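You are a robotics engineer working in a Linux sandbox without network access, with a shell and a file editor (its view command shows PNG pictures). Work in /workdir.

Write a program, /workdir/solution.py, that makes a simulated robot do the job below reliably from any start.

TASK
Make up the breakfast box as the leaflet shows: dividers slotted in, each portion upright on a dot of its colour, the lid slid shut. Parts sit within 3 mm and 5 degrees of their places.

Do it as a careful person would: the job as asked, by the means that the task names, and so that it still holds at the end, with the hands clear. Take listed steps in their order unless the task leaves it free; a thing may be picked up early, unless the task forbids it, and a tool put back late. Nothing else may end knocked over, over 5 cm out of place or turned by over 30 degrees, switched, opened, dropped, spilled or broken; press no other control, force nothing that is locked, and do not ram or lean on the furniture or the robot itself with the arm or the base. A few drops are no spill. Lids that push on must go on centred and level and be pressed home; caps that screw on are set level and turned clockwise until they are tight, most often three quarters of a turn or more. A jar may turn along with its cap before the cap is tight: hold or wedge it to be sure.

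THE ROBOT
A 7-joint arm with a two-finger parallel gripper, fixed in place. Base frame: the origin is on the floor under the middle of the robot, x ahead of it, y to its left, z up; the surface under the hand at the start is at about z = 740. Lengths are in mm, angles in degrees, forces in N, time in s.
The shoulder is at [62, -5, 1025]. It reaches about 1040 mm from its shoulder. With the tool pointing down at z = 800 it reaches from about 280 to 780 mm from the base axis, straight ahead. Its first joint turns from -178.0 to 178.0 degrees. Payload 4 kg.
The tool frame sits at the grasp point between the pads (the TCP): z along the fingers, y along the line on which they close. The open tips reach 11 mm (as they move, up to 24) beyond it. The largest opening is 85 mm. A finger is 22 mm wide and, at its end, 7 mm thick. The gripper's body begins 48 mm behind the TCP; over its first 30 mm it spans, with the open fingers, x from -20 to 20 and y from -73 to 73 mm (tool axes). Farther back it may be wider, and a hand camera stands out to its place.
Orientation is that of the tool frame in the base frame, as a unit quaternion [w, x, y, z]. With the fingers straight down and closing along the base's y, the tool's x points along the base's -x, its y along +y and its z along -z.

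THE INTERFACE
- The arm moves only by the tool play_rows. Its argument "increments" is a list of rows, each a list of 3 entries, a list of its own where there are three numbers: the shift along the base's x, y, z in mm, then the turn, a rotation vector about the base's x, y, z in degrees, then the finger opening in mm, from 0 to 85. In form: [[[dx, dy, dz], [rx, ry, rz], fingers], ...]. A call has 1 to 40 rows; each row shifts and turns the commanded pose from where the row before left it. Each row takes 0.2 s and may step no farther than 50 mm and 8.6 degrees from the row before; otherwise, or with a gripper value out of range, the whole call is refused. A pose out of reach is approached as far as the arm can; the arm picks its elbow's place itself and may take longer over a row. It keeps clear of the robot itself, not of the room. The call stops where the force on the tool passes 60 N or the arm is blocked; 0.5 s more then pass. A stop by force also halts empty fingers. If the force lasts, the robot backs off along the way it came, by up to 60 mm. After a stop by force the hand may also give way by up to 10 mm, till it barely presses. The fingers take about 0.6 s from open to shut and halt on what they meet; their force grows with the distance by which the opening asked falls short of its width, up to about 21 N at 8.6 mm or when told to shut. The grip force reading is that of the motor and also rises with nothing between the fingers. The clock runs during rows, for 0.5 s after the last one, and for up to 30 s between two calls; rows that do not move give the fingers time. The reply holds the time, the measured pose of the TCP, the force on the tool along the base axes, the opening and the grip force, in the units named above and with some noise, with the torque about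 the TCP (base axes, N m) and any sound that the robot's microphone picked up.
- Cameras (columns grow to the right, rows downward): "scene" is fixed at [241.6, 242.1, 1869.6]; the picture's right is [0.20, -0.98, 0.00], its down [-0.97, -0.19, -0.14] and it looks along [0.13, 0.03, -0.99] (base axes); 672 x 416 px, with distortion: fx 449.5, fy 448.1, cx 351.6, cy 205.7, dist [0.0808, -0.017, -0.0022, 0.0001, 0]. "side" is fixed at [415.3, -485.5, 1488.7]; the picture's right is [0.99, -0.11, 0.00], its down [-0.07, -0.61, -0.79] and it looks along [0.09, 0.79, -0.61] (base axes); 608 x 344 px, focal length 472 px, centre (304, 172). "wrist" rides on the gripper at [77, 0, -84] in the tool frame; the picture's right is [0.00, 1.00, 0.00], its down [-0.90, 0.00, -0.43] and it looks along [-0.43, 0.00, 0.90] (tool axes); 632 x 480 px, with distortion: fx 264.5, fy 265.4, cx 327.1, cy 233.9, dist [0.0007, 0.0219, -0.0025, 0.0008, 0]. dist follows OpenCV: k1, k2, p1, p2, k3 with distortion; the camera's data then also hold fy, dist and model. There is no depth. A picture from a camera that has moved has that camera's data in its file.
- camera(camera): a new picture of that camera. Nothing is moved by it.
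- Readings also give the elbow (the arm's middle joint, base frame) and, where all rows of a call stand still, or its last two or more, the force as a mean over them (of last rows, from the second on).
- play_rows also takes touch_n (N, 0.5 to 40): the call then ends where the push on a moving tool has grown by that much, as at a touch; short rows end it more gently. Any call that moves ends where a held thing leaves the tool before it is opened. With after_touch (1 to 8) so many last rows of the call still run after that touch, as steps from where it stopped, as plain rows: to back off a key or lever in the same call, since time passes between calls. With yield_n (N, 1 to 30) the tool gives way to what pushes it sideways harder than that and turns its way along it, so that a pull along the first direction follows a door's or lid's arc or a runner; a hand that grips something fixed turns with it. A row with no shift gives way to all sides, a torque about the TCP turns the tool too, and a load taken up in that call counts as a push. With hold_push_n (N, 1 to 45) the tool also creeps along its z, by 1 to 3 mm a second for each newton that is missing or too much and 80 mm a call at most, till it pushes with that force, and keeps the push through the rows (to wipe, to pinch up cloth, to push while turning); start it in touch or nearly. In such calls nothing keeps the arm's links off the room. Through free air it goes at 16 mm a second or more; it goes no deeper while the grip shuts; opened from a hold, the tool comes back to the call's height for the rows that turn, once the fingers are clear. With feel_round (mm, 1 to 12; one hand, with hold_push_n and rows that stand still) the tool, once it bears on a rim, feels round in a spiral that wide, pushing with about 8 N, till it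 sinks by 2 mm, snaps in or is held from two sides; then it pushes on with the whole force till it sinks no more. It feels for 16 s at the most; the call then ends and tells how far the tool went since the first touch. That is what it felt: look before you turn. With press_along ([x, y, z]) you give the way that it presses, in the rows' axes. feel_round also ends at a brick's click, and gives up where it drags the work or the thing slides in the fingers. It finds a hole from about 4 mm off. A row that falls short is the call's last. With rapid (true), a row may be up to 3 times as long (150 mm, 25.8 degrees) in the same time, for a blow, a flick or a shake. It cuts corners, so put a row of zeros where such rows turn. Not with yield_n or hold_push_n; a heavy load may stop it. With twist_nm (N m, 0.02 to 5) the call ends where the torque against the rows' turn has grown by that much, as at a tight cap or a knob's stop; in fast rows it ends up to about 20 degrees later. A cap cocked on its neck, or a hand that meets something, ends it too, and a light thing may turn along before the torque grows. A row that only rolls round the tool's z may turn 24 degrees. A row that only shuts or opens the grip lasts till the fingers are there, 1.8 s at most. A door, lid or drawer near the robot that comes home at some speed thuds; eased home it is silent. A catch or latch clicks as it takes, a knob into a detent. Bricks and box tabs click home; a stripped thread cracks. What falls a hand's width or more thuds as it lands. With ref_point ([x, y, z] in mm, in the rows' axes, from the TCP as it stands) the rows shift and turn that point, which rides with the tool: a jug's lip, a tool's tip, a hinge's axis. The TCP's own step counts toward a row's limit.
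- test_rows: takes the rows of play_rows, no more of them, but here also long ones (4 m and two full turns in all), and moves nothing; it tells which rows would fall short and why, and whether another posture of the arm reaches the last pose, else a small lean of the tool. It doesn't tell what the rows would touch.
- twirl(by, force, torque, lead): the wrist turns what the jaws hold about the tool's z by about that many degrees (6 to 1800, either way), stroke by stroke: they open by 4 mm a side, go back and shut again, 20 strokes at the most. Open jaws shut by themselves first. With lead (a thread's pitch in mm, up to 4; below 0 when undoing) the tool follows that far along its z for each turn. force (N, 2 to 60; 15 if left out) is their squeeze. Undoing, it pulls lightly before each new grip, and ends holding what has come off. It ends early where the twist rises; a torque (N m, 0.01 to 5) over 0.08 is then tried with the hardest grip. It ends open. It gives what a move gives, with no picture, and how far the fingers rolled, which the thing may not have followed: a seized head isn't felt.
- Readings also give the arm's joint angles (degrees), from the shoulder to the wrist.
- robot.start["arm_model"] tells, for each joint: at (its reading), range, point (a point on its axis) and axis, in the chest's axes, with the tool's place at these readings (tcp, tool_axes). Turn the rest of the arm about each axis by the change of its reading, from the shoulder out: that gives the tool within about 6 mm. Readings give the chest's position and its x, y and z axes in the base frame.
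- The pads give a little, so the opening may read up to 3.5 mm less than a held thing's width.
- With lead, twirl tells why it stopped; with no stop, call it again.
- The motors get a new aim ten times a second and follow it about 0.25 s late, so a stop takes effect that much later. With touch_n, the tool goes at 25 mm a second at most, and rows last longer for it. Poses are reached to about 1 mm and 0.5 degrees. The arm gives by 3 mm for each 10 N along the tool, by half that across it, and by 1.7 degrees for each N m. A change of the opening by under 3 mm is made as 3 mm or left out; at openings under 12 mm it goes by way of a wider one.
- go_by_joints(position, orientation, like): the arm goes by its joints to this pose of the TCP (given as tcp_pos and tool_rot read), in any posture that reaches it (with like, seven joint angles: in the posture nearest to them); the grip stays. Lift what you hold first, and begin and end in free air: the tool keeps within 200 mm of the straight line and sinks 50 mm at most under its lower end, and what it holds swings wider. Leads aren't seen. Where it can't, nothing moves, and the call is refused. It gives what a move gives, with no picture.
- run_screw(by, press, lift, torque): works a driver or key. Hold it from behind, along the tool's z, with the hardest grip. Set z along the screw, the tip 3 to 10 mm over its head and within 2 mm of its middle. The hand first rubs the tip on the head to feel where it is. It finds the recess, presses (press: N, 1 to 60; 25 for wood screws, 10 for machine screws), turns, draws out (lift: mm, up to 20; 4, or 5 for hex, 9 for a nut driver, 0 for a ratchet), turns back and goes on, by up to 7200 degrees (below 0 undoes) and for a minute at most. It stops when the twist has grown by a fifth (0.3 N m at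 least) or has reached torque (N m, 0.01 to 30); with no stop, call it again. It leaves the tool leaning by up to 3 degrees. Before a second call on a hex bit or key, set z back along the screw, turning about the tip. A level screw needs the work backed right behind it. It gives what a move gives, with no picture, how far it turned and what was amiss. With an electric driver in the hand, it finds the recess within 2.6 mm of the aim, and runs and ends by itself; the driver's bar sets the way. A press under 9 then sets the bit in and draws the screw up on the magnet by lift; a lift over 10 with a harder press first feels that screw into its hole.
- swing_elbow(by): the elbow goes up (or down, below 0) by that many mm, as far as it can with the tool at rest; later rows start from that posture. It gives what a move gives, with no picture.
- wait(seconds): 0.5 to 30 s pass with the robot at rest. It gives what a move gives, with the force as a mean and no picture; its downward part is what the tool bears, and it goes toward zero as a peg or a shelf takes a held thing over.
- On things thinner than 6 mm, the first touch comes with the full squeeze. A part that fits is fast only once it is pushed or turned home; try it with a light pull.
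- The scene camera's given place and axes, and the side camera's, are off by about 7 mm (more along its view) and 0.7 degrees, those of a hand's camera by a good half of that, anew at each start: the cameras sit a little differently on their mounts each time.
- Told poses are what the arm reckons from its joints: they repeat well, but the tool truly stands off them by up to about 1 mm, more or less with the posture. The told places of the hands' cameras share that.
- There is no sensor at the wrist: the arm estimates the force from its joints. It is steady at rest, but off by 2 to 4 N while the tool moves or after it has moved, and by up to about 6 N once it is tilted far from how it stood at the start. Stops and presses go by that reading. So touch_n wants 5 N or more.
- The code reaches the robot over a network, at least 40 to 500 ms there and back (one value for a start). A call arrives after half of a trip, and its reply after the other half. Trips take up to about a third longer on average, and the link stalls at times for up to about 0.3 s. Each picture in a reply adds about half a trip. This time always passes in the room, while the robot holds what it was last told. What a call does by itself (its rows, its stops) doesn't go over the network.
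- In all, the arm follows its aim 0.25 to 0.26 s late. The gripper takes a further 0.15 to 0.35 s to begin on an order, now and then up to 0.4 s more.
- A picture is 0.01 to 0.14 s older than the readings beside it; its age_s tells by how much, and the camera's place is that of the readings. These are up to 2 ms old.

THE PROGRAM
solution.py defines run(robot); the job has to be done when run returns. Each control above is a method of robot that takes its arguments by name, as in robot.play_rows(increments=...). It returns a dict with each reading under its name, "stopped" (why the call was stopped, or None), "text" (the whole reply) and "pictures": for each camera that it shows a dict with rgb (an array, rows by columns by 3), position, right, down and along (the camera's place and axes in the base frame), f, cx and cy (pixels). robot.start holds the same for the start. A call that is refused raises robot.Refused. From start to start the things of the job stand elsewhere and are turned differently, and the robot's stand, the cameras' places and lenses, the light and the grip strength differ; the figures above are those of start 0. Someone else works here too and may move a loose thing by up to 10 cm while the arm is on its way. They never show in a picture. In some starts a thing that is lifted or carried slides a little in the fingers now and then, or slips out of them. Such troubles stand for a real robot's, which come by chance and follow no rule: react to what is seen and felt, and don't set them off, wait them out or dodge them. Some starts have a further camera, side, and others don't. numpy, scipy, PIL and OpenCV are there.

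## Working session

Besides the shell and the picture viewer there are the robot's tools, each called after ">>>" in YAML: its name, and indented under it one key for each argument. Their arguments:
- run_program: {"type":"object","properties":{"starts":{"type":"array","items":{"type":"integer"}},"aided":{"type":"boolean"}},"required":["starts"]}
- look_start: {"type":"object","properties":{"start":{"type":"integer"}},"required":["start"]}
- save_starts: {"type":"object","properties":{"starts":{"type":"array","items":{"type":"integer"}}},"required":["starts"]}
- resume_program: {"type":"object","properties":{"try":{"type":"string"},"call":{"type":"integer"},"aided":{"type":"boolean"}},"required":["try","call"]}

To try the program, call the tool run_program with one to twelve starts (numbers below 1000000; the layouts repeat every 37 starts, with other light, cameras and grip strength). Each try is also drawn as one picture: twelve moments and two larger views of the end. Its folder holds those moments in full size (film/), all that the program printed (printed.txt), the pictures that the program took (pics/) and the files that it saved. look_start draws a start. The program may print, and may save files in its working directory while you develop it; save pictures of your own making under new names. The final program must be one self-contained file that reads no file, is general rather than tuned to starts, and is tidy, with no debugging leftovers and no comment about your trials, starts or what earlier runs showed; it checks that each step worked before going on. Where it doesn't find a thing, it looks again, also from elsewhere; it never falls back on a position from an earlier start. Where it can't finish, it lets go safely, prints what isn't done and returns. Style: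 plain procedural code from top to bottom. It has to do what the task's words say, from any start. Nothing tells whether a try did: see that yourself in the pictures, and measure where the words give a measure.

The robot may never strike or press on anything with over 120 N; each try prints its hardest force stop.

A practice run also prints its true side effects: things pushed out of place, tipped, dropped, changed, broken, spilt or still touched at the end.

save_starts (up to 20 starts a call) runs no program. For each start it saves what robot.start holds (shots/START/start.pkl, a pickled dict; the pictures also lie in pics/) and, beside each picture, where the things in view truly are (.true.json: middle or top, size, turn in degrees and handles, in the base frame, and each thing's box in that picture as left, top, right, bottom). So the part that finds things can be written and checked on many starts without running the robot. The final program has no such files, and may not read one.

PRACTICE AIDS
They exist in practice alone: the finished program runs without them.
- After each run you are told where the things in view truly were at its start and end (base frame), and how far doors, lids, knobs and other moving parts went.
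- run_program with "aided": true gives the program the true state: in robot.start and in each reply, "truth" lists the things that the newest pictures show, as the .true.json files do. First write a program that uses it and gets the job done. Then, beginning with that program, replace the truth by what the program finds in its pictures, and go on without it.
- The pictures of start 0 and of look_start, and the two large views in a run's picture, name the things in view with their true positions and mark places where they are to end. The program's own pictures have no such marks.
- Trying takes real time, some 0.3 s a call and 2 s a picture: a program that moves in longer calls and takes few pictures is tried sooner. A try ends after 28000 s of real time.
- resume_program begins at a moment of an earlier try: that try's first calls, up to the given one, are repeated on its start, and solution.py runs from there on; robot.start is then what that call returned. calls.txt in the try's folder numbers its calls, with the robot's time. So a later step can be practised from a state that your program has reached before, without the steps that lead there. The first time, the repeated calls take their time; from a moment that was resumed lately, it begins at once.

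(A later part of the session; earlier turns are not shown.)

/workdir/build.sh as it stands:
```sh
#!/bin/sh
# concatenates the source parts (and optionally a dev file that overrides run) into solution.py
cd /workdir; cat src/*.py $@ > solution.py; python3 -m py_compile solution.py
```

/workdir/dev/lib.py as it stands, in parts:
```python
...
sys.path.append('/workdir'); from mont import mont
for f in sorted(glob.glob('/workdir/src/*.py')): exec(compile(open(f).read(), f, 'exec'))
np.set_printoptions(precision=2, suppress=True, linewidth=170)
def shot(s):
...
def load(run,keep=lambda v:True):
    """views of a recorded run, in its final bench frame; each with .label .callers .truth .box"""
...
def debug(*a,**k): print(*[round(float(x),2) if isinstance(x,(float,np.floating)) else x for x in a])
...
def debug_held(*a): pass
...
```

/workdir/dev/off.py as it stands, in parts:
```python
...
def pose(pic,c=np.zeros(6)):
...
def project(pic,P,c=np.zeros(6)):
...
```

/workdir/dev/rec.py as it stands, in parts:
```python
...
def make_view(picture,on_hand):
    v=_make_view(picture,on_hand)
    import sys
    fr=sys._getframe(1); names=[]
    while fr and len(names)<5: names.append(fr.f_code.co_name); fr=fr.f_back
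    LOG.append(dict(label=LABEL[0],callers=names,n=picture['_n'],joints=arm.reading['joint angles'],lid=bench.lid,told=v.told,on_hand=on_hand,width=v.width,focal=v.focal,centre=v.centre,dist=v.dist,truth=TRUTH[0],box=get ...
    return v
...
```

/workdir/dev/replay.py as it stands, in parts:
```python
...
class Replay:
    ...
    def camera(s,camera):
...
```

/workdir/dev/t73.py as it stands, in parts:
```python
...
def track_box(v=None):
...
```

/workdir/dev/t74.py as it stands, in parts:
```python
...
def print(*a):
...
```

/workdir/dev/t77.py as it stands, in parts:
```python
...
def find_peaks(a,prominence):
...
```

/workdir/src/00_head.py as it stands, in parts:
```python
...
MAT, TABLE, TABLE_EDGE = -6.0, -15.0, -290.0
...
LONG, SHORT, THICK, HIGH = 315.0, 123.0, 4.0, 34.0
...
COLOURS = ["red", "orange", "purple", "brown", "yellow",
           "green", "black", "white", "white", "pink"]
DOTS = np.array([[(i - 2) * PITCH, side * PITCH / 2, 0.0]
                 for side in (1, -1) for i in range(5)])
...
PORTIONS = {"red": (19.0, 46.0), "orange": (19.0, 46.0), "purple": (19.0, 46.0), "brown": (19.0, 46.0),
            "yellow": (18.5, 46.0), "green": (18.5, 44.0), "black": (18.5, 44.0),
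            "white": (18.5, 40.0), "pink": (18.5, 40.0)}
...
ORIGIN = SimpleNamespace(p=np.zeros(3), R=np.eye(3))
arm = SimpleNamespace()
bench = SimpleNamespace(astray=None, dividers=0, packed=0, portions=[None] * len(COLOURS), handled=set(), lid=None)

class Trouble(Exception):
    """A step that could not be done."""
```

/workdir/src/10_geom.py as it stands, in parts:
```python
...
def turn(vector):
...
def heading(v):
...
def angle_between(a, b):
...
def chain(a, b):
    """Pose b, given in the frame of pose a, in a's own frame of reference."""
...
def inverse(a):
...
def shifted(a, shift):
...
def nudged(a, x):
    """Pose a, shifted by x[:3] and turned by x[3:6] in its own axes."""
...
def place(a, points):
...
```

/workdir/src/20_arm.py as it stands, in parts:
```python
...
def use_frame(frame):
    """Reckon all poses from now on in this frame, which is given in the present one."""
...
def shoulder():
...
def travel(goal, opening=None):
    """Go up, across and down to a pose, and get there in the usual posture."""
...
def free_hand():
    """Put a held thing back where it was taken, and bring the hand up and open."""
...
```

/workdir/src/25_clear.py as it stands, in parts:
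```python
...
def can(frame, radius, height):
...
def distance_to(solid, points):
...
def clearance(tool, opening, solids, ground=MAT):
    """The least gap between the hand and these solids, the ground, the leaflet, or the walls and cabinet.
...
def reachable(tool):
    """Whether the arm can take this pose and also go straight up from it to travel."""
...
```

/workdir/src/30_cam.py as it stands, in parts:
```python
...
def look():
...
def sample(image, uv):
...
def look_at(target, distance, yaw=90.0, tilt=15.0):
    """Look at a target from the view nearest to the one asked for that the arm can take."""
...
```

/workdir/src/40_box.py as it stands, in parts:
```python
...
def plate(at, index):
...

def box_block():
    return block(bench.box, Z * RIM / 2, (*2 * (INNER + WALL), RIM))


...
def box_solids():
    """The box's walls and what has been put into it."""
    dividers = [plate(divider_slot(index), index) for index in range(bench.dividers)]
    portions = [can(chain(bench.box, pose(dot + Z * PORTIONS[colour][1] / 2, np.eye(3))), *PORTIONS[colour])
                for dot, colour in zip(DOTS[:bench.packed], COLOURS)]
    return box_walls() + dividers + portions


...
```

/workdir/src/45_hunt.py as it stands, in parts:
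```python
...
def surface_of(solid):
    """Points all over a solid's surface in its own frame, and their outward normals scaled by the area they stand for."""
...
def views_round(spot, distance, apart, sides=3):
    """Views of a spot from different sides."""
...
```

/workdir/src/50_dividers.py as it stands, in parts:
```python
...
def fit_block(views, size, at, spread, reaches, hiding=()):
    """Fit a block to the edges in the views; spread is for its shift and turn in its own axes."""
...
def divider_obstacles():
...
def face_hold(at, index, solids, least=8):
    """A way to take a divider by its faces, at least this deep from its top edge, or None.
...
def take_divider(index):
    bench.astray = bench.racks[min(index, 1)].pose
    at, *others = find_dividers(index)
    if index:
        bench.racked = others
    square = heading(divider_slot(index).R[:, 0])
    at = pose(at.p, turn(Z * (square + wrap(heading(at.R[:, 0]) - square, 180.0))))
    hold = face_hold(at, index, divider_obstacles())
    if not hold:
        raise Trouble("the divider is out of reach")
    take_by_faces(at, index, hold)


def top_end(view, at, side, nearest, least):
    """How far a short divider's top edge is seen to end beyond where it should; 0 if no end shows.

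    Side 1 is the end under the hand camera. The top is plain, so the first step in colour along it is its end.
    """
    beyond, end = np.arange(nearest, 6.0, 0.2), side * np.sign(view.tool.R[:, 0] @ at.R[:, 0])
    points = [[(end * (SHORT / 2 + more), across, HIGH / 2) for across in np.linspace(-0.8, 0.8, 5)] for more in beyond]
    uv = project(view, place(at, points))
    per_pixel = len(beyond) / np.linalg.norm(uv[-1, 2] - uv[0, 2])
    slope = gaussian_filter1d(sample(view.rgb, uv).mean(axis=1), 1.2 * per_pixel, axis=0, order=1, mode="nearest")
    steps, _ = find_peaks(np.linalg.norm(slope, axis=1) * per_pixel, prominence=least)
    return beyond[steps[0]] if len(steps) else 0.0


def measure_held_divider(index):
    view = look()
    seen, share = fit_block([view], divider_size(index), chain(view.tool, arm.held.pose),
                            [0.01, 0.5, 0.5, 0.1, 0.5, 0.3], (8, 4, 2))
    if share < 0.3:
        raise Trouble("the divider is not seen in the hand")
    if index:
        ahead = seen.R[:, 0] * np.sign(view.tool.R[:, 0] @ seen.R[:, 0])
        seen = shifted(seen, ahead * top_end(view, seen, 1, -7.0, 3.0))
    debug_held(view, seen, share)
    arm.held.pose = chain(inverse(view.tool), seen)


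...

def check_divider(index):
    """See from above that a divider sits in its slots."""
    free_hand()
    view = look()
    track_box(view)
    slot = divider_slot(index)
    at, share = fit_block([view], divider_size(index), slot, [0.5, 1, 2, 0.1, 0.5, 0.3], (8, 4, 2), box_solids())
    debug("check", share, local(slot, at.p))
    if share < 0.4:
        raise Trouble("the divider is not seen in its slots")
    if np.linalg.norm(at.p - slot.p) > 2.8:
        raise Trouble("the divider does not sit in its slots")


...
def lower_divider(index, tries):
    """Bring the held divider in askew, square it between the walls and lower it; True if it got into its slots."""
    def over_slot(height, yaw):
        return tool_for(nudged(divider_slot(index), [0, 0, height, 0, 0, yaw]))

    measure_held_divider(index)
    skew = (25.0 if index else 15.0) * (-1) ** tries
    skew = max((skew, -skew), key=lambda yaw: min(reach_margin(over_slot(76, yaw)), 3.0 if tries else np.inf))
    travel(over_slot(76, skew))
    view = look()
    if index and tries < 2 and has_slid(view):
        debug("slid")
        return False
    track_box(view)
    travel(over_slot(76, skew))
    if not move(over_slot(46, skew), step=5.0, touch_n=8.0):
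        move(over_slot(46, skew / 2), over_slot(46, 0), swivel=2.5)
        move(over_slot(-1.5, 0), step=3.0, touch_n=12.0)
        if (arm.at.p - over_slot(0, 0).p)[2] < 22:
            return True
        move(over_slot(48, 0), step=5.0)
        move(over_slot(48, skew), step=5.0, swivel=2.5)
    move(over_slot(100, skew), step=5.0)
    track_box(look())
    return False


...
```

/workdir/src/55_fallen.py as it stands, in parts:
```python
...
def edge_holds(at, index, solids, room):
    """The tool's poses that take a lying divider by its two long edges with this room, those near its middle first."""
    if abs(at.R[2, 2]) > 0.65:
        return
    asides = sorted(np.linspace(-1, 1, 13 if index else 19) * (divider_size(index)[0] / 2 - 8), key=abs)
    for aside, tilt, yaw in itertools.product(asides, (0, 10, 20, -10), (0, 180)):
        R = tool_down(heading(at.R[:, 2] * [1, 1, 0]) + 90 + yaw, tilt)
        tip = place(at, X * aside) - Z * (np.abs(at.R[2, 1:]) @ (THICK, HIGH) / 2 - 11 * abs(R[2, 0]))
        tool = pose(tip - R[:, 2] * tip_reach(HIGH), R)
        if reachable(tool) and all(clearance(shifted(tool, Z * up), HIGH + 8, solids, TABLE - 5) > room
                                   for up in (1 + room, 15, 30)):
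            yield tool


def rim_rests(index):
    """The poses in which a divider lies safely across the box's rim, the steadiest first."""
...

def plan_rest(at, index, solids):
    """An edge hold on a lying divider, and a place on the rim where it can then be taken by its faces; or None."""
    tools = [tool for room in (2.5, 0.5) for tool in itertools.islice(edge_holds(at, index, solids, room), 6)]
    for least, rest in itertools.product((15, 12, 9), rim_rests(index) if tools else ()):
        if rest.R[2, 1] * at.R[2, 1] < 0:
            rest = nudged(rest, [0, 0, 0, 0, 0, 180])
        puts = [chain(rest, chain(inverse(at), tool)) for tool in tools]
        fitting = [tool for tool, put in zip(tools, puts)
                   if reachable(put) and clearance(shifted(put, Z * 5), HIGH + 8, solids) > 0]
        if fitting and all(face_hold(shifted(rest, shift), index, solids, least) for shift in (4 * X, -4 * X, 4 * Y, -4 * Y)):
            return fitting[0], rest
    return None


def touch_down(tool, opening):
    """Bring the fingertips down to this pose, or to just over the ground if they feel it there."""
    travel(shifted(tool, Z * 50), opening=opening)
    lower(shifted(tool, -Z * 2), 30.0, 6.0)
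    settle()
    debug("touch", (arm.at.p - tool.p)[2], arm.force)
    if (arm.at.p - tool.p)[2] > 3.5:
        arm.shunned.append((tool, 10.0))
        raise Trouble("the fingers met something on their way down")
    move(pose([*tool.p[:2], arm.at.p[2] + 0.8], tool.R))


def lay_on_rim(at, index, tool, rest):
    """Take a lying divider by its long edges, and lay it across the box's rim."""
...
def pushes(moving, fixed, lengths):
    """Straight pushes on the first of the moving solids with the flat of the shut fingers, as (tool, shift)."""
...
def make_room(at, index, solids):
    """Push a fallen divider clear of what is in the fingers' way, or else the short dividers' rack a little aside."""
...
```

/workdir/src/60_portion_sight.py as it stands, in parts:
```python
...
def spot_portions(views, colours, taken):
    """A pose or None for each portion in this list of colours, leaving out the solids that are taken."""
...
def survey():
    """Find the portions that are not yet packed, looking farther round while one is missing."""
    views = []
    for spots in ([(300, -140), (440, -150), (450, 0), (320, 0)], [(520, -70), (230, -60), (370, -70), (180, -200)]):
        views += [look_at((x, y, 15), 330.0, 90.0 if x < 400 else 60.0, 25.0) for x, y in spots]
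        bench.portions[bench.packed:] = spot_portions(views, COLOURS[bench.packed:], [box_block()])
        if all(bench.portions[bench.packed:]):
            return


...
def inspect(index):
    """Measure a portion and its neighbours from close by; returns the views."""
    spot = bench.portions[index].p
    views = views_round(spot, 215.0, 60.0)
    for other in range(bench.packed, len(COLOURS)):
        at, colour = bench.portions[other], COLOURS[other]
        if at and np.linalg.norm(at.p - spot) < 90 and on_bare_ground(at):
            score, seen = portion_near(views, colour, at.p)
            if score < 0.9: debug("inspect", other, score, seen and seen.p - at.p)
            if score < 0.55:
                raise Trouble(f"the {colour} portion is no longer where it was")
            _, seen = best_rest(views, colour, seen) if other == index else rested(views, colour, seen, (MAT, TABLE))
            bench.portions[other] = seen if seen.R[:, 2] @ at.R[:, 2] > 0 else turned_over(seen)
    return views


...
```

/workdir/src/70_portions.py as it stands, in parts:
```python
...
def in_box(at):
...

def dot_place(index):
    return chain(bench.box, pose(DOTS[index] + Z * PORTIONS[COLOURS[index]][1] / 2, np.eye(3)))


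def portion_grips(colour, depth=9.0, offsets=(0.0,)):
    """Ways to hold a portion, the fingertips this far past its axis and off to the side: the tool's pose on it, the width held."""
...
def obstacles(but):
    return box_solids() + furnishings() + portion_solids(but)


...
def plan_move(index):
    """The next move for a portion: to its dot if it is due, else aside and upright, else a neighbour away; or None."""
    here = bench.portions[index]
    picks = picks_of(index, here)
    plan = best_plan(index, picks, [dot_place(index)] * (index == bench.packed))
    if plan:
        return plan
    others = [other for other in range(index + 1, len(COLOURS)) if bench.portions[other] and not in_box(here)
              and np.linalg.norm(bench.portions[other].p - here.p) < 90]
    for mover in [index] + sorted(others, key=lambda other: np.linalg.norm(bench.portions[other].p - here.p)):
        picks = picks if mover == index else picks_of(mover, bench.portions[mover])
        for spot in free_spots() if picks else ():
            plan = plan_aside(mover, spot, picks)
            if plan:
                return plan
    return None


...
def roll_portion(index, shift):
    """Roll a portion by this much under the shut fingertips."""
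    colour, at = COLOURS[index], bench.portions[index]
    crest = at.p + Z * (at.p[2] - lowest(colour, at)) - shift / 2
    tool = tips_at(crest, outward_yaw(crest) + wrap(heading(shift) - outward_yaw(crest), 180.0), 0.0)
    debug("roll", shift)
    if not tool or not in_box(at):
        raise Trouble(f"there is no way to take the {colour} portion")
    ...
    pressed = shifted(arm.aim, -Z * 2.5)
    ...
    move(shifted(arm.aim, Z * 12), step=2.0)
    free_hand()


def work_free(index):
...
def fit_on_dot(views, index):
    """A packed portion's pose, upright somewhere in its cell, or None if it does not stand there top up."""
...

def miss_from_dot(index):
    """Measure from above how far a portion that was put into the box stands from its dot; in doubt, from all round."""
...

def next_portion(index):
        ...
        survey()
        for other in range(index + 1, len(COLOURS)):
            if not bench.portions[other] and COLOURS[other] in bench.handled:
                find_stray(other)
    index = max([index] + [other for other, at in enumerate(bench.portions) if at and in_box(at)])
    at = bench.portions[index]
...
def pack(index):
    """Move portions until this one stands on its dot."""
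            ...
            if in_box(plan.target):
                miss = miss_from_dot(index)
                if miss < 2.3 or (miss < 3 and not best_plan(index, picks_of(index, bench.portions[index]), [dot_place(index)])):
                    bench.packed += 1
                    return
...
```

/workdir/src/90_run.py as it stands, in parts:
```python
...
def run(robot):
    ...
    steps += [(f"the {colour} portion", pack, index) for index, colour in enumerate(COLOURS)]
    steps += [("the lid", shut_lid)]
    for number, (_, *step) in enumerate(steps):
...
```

View /workdir/v/a.png

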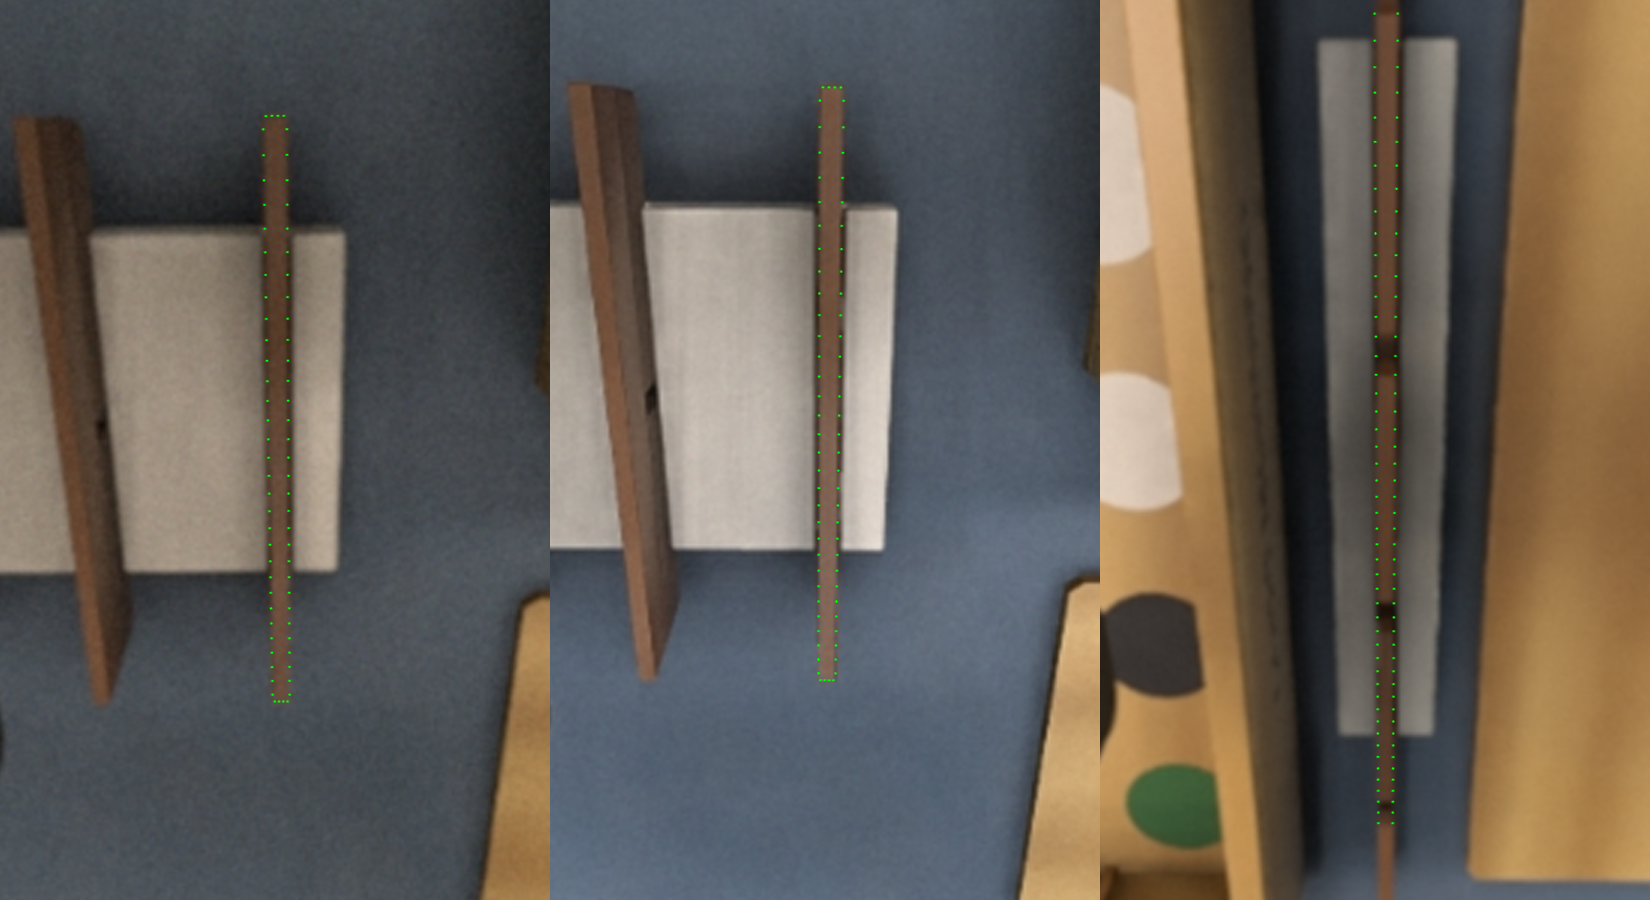

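```bash
cd /workdir && python3 - <<'EOF'
p='src/50_dividers.py'; s=open(p).read()
old=s[s.index('def top_end'):s.index('def check_divider')]
new='''def held_end(view, side, nearest, least):
    """How far the held short divider's top is seen to end beyond where it should; 0 if no end shows.

    Side 1 is the end under the hand camera. The top is plain, so the first step in colour along it is its end.
    """
    beyond, end = np.arange(nearest, 6.0, 0.2), side * np.sign(arm.held.pose.R[0, 0])
    points = [[(end * (SHORT / 2 + more), across, HIGH / 2) for across in np.linspace(-0.8, 0.8, 5)] for more in beyond]
    uv = project(view, place(chain(view.tool, arm.held.pose), points))
    per_pixel = len(beyond) / max(np.linalg.norm(uv[-1, 2] - uv[0, 2]), 1.0)
    slope = gaussian_filter1d(sample(view.rgb, uv).mean(axis=1), 1.2 * per_pixel, axis=0, order=1, mode="nearest")
    steps, _ = find_peaks(np.linalg.norm(slope, axis=1) * per_pixel, prominence=least)
    return beyond[steps[0]] if len(steps) else 0.0


def has_slid(view):
    """Whether the held short divider has slid down: then its end behind the fingers seems to lie nearer."""
    return held_end(view, -1, -22.0, 7.0) < -5


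def measure_held_divider(view):
    seen, share = fit_block([view], 2 * arm.held.half, chain(view.tool, arm.held.pose),
                            [0.01, 0.5, 0.5, 0.1, 0.5, 0.3], (8, 4, 2))
    debug_held(view, seen, share)
    if share < 0.35:
        raise Trouble("the divider is not seen in the hand")
    arm.held.pose = chain(inverse(view.tool), seen)


'''
s=s.replace(old,new)
s=s.replace('''    measure_held_divider(index)
''','''    if index:
        ahead = arm.held.pose.R[:, 0] * np.sign(arm.held.pose.R[0, 0])
        arm.held.pose = shifted(arm.held.pose, ahead * held_end(look(), 1, -7.0, 3.0))
        debug("end", arm.held.pose.p)
''')
s=s.replace('''        return False
    track_box(view)
    travel(over_slot''','''        return False
    measure_held_divider(view)
    track_box(view)
    travel(over_slot''')
open(p,'w').write(s)

p='src/55_fallen.py'; s=open(p).read()
old=s[s.index('def plan_rest'):s.index('def touch_down')]
new='''def plan_rest(at, index, solids):
    """An edge hold on a lying divider, and a place on the rim where it can then be taken by its faces.

    Failing that, a place there near the arm, from which it can be turned any way; or None.
    """
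    def hold_for(rest):
        for tool in tools:
            put = chain(rest, chain(inverse(at), tool))
            if reachable(put) and clearance(shifted(put, Z * 5), HIGH + 8, solids) > 0:
                return tool
        return None

    tools = [tool for room in (2.5, 0.5) for tool in itertools.islice(edge_holds(at, index, solids, room), 6)]
    if not tools:
        return None
    rests = [nudged(rest, [0, 0, 0, 0, 0, 180 * (rest.R[2, 1] * at.R[2, 1] < 0)]) for rest in rim_rests(index)]
    for least, rest in itertools.product((15, 12, 9), rests):
        tool = hold_for(rest)
        if tool and all(face_hold(shifted(rest, 4 * way), index, solids, least) for way in (X, -X, Y, -Y)):
            return tool, rest
    for rest in sorted(rests, key=lambda rest: np.linalg.norm(rest.p - shoulder())):
        if np.linalg.norm(rest.p - at.p) > 20 and hold_for(rest):
            return hold_for(rest), rest
    return None


'''
s=s.replace(old,new); open(p,'w').write(s)
EOF
cat > dev/t79.py <<'EOF'
"""Monte Carlo of the recovery planner for dividers that lie flat"""
exec(open('/workdir/dev/lib.py').read())
import time,copy
b,a=pickle.load(open('/tmp/s1004.pkl','rb'))
rng=np.random.default_rng(int(sys.argv[1]))
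def push(tool,shift): STEPS.append('push'+str(np.round(shift[:2]).astype(int)))
t0=time.time()
while time.time()-t0<480:
    s=int(rng.integers(37)); d,things,frame=shot(s); use_frame(frame); vars(bench).update(copy.deepcopy(b)); bench.box=ORIGIN
    index=int(rng.choice([0,0,1,2,3,4])); bench.dividers=index; bench.portions=[None]*10
    R90=turn(Z*90); bench.racks[1].pose=pose([-290,-72,1],R90); bench.rack_home=bench.racks[1].pose.p
    bench.racked=[pose([-227-42*k,-72,14.5],R90) for k in range(index,4)]
    S=divider_obstacles()
    while True:
        c=np.array([0,-110,0] if index==0 else [-227-42*(index-1),-72,0])+rng.normal(0,30,3)*[1,1,0]
        R=turn(Z*((90 if index else 0)+rng.normal(0,20 if index else 6)+180*rng.integers(2)))@turn(X*90)
        ok=False
        for z in (MAT+2,MAT+7,10):
            at=pose(c+Z*z,R); P=place(at,surface_of(plate(at,index))[0])
            if min(distance_to(q,P).min() for q in S)>-0.5: ok=z==MAT+2 or min(distance_to(q,at.p-Z*3.5) for q in S)<0; break
        if ok: break
    start=at; STEPS=[]; t=time.time()
    for _ in range(6):
        S=divider_obstacles(); bench.astray=at
        hold=face_hold(at,index,S,14); plan=None if hold else plan_rest(at,index,S); hold=hold or (None if plan else face_hold(at,index,S))
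        if hold: STEPS.append('OK'); break
        if plan: at=plan[1]; STEPS.append('rim')
        else:
            try: make_room(at,index,S); at=bench.astray
            except Trouble: STEPS.append('FAIL'); break
    print(s,index,start.p.round(),round(heading(start.R[:,2])),*STEPS,round(time.time()-t),flush=True)
EOF
(OMP_NUM_THREADS=1 python3 dev/t79.py 1 > /tmp/a.txt & OMP_NUM_THREADS=1 python3 dev/t79.py 2 > /tmp/b.txt; wait); cat /tmp/a.txt /tmp/b.txt | wc -l;  cat /tmp/a.txt /tmp/b.txt | grep -v "[0-9] rim OK"
```

```text
297
15 0 [ 17. -99.  10.] 90 push[-56   0] rim OK 15
3 4 [-427.   21.   -4.] 165 FAIL 1
18 1 [-238.  -75.   10.] -1 push[ 0 28] rim OK 3
6 2 [-249.  -42.   10.] 179 rim rim OK 6
3 0 [-23. -90.  10.] 89 push[-16   0] rim OK 22
8 0 [  9. -92.  10.] 89 push[-48   1] rim OK 4
5 0 [   8. -105.   10.] 93 push[-32  -2] rim OK 20
36 4 [-356.  -38.   10.] 158 rim rim OK 5
1 0 [-15. -45.  -4.] -90 push[ 0 -8] rim OK 4
19 4 [-349.  -60.   10.] -179 rim rim OK 5
7 1 [-238.  -66.   10.] -177 push[ 0 28] rim OK 6
6 4 [-370.  -85.   10.] 163 rim rim OK 6
5 2 [-251.  -91.   10.] -160 rim rim OK 9
34 4 [-418.  -50.   -4.] 157 FAIL 2
19 4 [-327.  -39.   10.] 179 rim rim OK 5
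5 1 [-222. -101.   10.] -164 rim rim OK 9
6 4 [-353.  -82.   10.] -172 rim rim OK 6
7 2 [-244.  -71.   10.] -148 rim rim OK 9
7 4 [-371.  -97.   10.] 155 rim rim OK 9
30 0 [ -3. -94.  10.] -89 push[-32   0] rim OK 4
1 0 [  25. -104.   10.] 92 push[-48  -2] rim OK 4
7 1 [-236.  -39.   10.] -171 rim rim OK 9
21 1 [-216.  -63.   10.] -158 rim rim OK 9
26 0 [-20. -28.  -4.] -96 push[ -2 -16] rim OK 4
9 1 [-222.  -76.   10.] -151 rim rim OK 9
5 3 [-267. -103.   10.] -148 rim rim OK 10
17 0 [  26. -103.   10.] 92 push[-56  -2] rim OK 5
24 0 [ 28. -29.  -4.] 82 push[ -2 -16] rim OK 4
12 2 [-222.  -50.   10.] -174 rim rim OK 9
12 0 [ -12. -109.   10.] 91 push[-8  0] rim OK 19
15 0 [  5. -99.  10.] 86 push[-48   3] rim OK 16
11 1 [-186.  -85.   -4.] -179 push[ 0 28] rim OK 6
2 3 [-328.  -65.   10.] -175 FAIL 2
7 3 [-275. -106.   10.] -156 rim rim OK 8
9 3 [-325.  -61.   10.] -178 FAIL 2
12 0 [  5. -95.  10.] -90 push[32  0] rim OK 22
```

```bash
cd /workdir && sed -i 's/itertools.product(asides, (0, 10, 20, -10), (0, 180))/itertools.product(asides, (0, 10, 20, -10, 30, 40), (0, 180))/' src/55_fallen.py && cat > dev/t80.py <<'EOF'
exec(open('/workdir/dev/lib.py').read())
import time,copy
b,a=pickle.load(open('/tmp/s1004.pkl','rb'))
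def push(tool,shift): STEPS.append('push'+str(np.round(shift[:2]).astype(int)))
for s,index,p,h in ((3,4,(-427,21,-4),165),(34,4,(-418,-50,-4),157),(2,3,(-328,-65,10),-175),(9,3,(-325,-61,10),-178)):
    d,things,frame=shot(s); use_frame(frame); vars(bench).update(copy.deepcopy(b)); bench.box=ORIGIN
    bench.dividers=index; bench.portions=[None]*10
    R90=turn(Z*90); bench.racks[1].pose=pose([-290,-72,1],R90); bench.rack_home=bench.racks[1].pose.p
    bench.racked=[pose([-227-42*k,-72,14.5],R90) for k in range(index,4)]
    at=pose(p,turn(Z*(h+90))@turn(X*90))
    start=at; STEPS=[]; t=time.time(); S=divider_obstacles()
    print(shoulder(),len(list(edge_holds(at,index,S,0.5))),[(np.round(sh[:2]).astype(int).tolist()) for t_,sh in pushes([plate(at,index)],S,np.arange(8.,200,24))])
    for _ in range(6):
        S=divider_obstacles(); bench.astray=at
        hold=face_hold(at,index,S,14); plan=None if hold else plan_rest(at,index,S); hold=hold or (None if plan else face_hold(at,index,S))
        if hold: STEPS.append('OK'); break
        if plan: at=plan[1]; STEPS.append(f'rim{angle_between(plan[0].R[:,2],-Z):.0f}')
        else:
            try: make_room(at,index,S); at=bench.astray
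            except Trouble: STEPS.append('FAIL'); break
    print(s,index,start.p.round(),round(heading(start.R[:,2])),*STEPS,round(time.time()-t),flush=True)
EOF
python3 dev/t80.py
```

```text
[ 151.96 -589.51  269.9 ] 0 []
3 4 [-427.   21.   -4.] 165 FAIL 1
[  52.61 -639.64  269.9 ] 0 [[7, -3], [3, 7], [13, 29], [22, 52], [31, 74]]
34 4 [-418.  -50.   -4.] 157 FAIL 3
[  10. -472.  270.] 0 [[-1, 8]]
2 3 [-328.  -65.   10.] -175 FAIL 3
[ 151.89 -589.44  269.7 ] 0 [[0, 8]]
9 3 [-325.  -61.   10.] -178 FAIL 3
```

```bash
cd /workdir && sed -i 's/(0, 10, 20, -10, 30, 40), (0, 180))/(0, 10, 20, -10, 30), (0, 180))/' src/55_fallen.py && cat > dev/ed.py <<'EOF'
import glob
def rep(old,new,count=1):
    hits=[f for f in sorted(glob.glob('/workdir/src/*.py')) if old in open(f).read()]
    assert len(hits)==1,(hits,old)
    s=open(hits[0]).read(); assert s.count(old)==count,(s.count(old),old)
    open(hits[0],'w').write(s.replace(old,new))
def fn(name,new):
    for f in sorted(glob.glob('/workdir/src/*.py')):
        s=open(f).read()
        if f'\ndef {name}(' in s:
            i=s.index(f'\ndef {name}(')+1; j=s.find('\n\n\n',i); j=len(s.rstrip()) if j<0 else j
            open(f,'w').write(s[:i]+new.strip()+s[j:]); return
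    assert 0,name
EOF
python3 - <<'EOF'
exec(open('dev/ed.py').read())
rep('bench = SimpleNamespace(astray=None, dividers=0, packed=0, portions=[None] * len(COLOURS), handled=set(), lid=None)',
    'bench = SimpleNamespace(astray=None, dividers=0, portions=[None] * len(COLOURS), packed=set(), handled=set(), lid=None)')
rep('''    portions = [can(chain(bench.box, pose(dot + Z * PORTIONS[colour][1] / 2, np.eye(3))), *PORTIONS[colour])
                for dot, colour in zip(DOTS[:bench.packed], COLOURS)]
''','''    portions = [can(dot_place(index), *PORTIONS[COLOURS[index]]) for index in bench.packed]
''')
dp='''def dot_place(index):
    return chain(bench.box, pose(DOTS[index] + Z * PORTIONS[COLOURS[index]][1] / 2, np.eye(3)))


'''
rep(dp,''); rep('def box_block():',dp+'def box_block():')
fn('portion_solids','''def unpacked():
    """The portions that are not yet on their dots, in the leaflet's order."""
    return [index for index in range(len(COLOURS)) if index not in bench.packed]


def portion_solids(but=None):
    return [can(bench.portions[index], *PORTIONS[COLOURS[index]]) for index in unpacked()
            if bench.portions[index] and index != but]
''')
rep('''        bench.portions[bench.packed:] = spot_portions(views, COLOURS[bench.packed:], [box_block()])
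        if all(bench.portions[bench.packed:]):
''','''        found = spot_portions(views, [COLOURS[index] for index in unpacked()], [box_block()])
        for index, at in zip(unpacked(), found):
            bench.portions[index] = at
        if all(found):
''')
rep('for other in range(bench.packed, len(COLOURS)):','for other in unpacked():')
rep('(index == bench.packed)','(index == unpacked()[0])')
rep('''[other for other in range(index + 1, len(COLOURS)) if bench.portions[other] and not in_box(here)''','''[other for other in unpacked() if other > index and bench.portions[other] and not in_box(here)''')
rep('        for other in range(index + 1, len(COLOURS)):\n','        for other in unpacked()[1:]:\n')
rep('[other for other, at in enumerate(bench.portions) if at and in_box(at)])','[other for other in unpacked() if bench.portions[other] and in_box(bench.portions[other])])')
rep('bench.packed += 1','bench.packed.add(index)')
fn('miss_from_dot','''def miss_from_dot(index, view):
    """Measure in this view how far a portion in the box stands from its dot; in doubt, from all round."""
    track_box(view)
    views, dot = [view], dot_place(index)
    for again in (True, False):
        at = fit_on_dot(views, index)
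        miss = np.linalg.norm(at.p - dot.p) if at else np.inf
        if miss < 2.3 or not again:
            bench.portions[index] = at or dot
            return miss
        views += views_round(dot.p, 200.0, 40.0)
''')
rep('''                miss = miss_from_dot(index)
''','''                free_hand()
                miss = miss_from_dot(index, look())
''')
s=open('src/70_portions.py').read().rstrip()+'''


def check_portions():
    """See that the portions still stand on their dots, and pack anew any that does not."""
    for column in range(5):
        view = look_at(place(bench.box, [DOTS[column, 0], 0, 44]), 180.0, 90.0, 20.0)
        for index in bench.packed & {column, column + 5}:
            miss = miss_from_dot(index, view)
            if miss > 1.8: debug("final", index, miss)
            if miss > 2.8:
                bench.packed.remove(index)
    for index in unpacked():
        pack(index)


'''
open('src/70_portions.py','w').write(s)
rep('''[("the lid", shut_lid)]''','''[("checking the portions", check_portions), ("the lid", shut_lid)]''')
EOF
grep -n "packed" src/*.py | cut -c1-150; sed -i 's/packed=bench.packed/packed=set(bench.packed)/' dev/rec.py; python3 final.py | cut -c1-200; ./build.sh dev/rec.py; cat dev/lidonly.py
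```

```text
src/00_head.py:76:bench = SimpleNamespace(astray=None, dividers=0, portions=[None] * len(COLOURS), packed=set(), handled=set(), lid=None)
src/40_box.py:45:    portions = [can(dot_place(index), *PORTIONS[COLOURS[index]]) for index in bench.packed]
src/60_portion_sight.py:194:def unpacked():
src/60_portion_sight.py:196:    return [index for index in range(len(COLOURS)) if index not in bench.packed]
src/60_portion_sight.py:200:    return [can(bench.portions[index], *PORTIONS[COLOURS[index]]) for index in unpacked()
src/60_portion_sight.py:214:    """Find the portions that are not yet packed, looking farther round while one is missing."""
src/60_portion_sight.py:218:        found = spot_portions(views, [COLOURS[index] for index in unpacked()], [box_block()])
src/60_portion_sight.py:219:        for index, at in zip(unpacked(), found):
src/60_portion_sight.py:307:    for other in unpacked():
src/70_portions.py:100:    plan = best_plan(index, picks, [dot_place(index)] * (index == unpacked()[0]))
src/70_portions.py:103:    others = [other for other in unpacked() if other > index and bench.portions[other] and not in_box(here)
src/70_portions.py:255:    """A packed portion's pose, upright somewhere in its cell, or None if it does not stand there top up."""
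src/70_portions.py:285:        for other in unpacked()[1:]:
src/70_portions.py:288:    index = max([index] + [other for other in unpacked() if bench.portions[other] and in_box(bench.portions[other])])
src/70_portions.py:312:                    bench.packed.add(index)
src/70_portions.py:324:        for index in bench.packed & {column, column + 5}:
src/70_portions.py:328:                bench.packed.remove(index)
src/70_portions.py:329:    for index in unpacked():
unused enter_lid at
undefined set()
lines 2449 long [(500, 124), (542, 121), (557, 123), (711, 124), (755, 132), (933, 122), (940, 126), (951, 121), (960, 121), (961, 124), (967, 124), (968, 130), (978, 122), (984, 132), (985, 125), (10
SKIP+=['slot_divider','pack']
```

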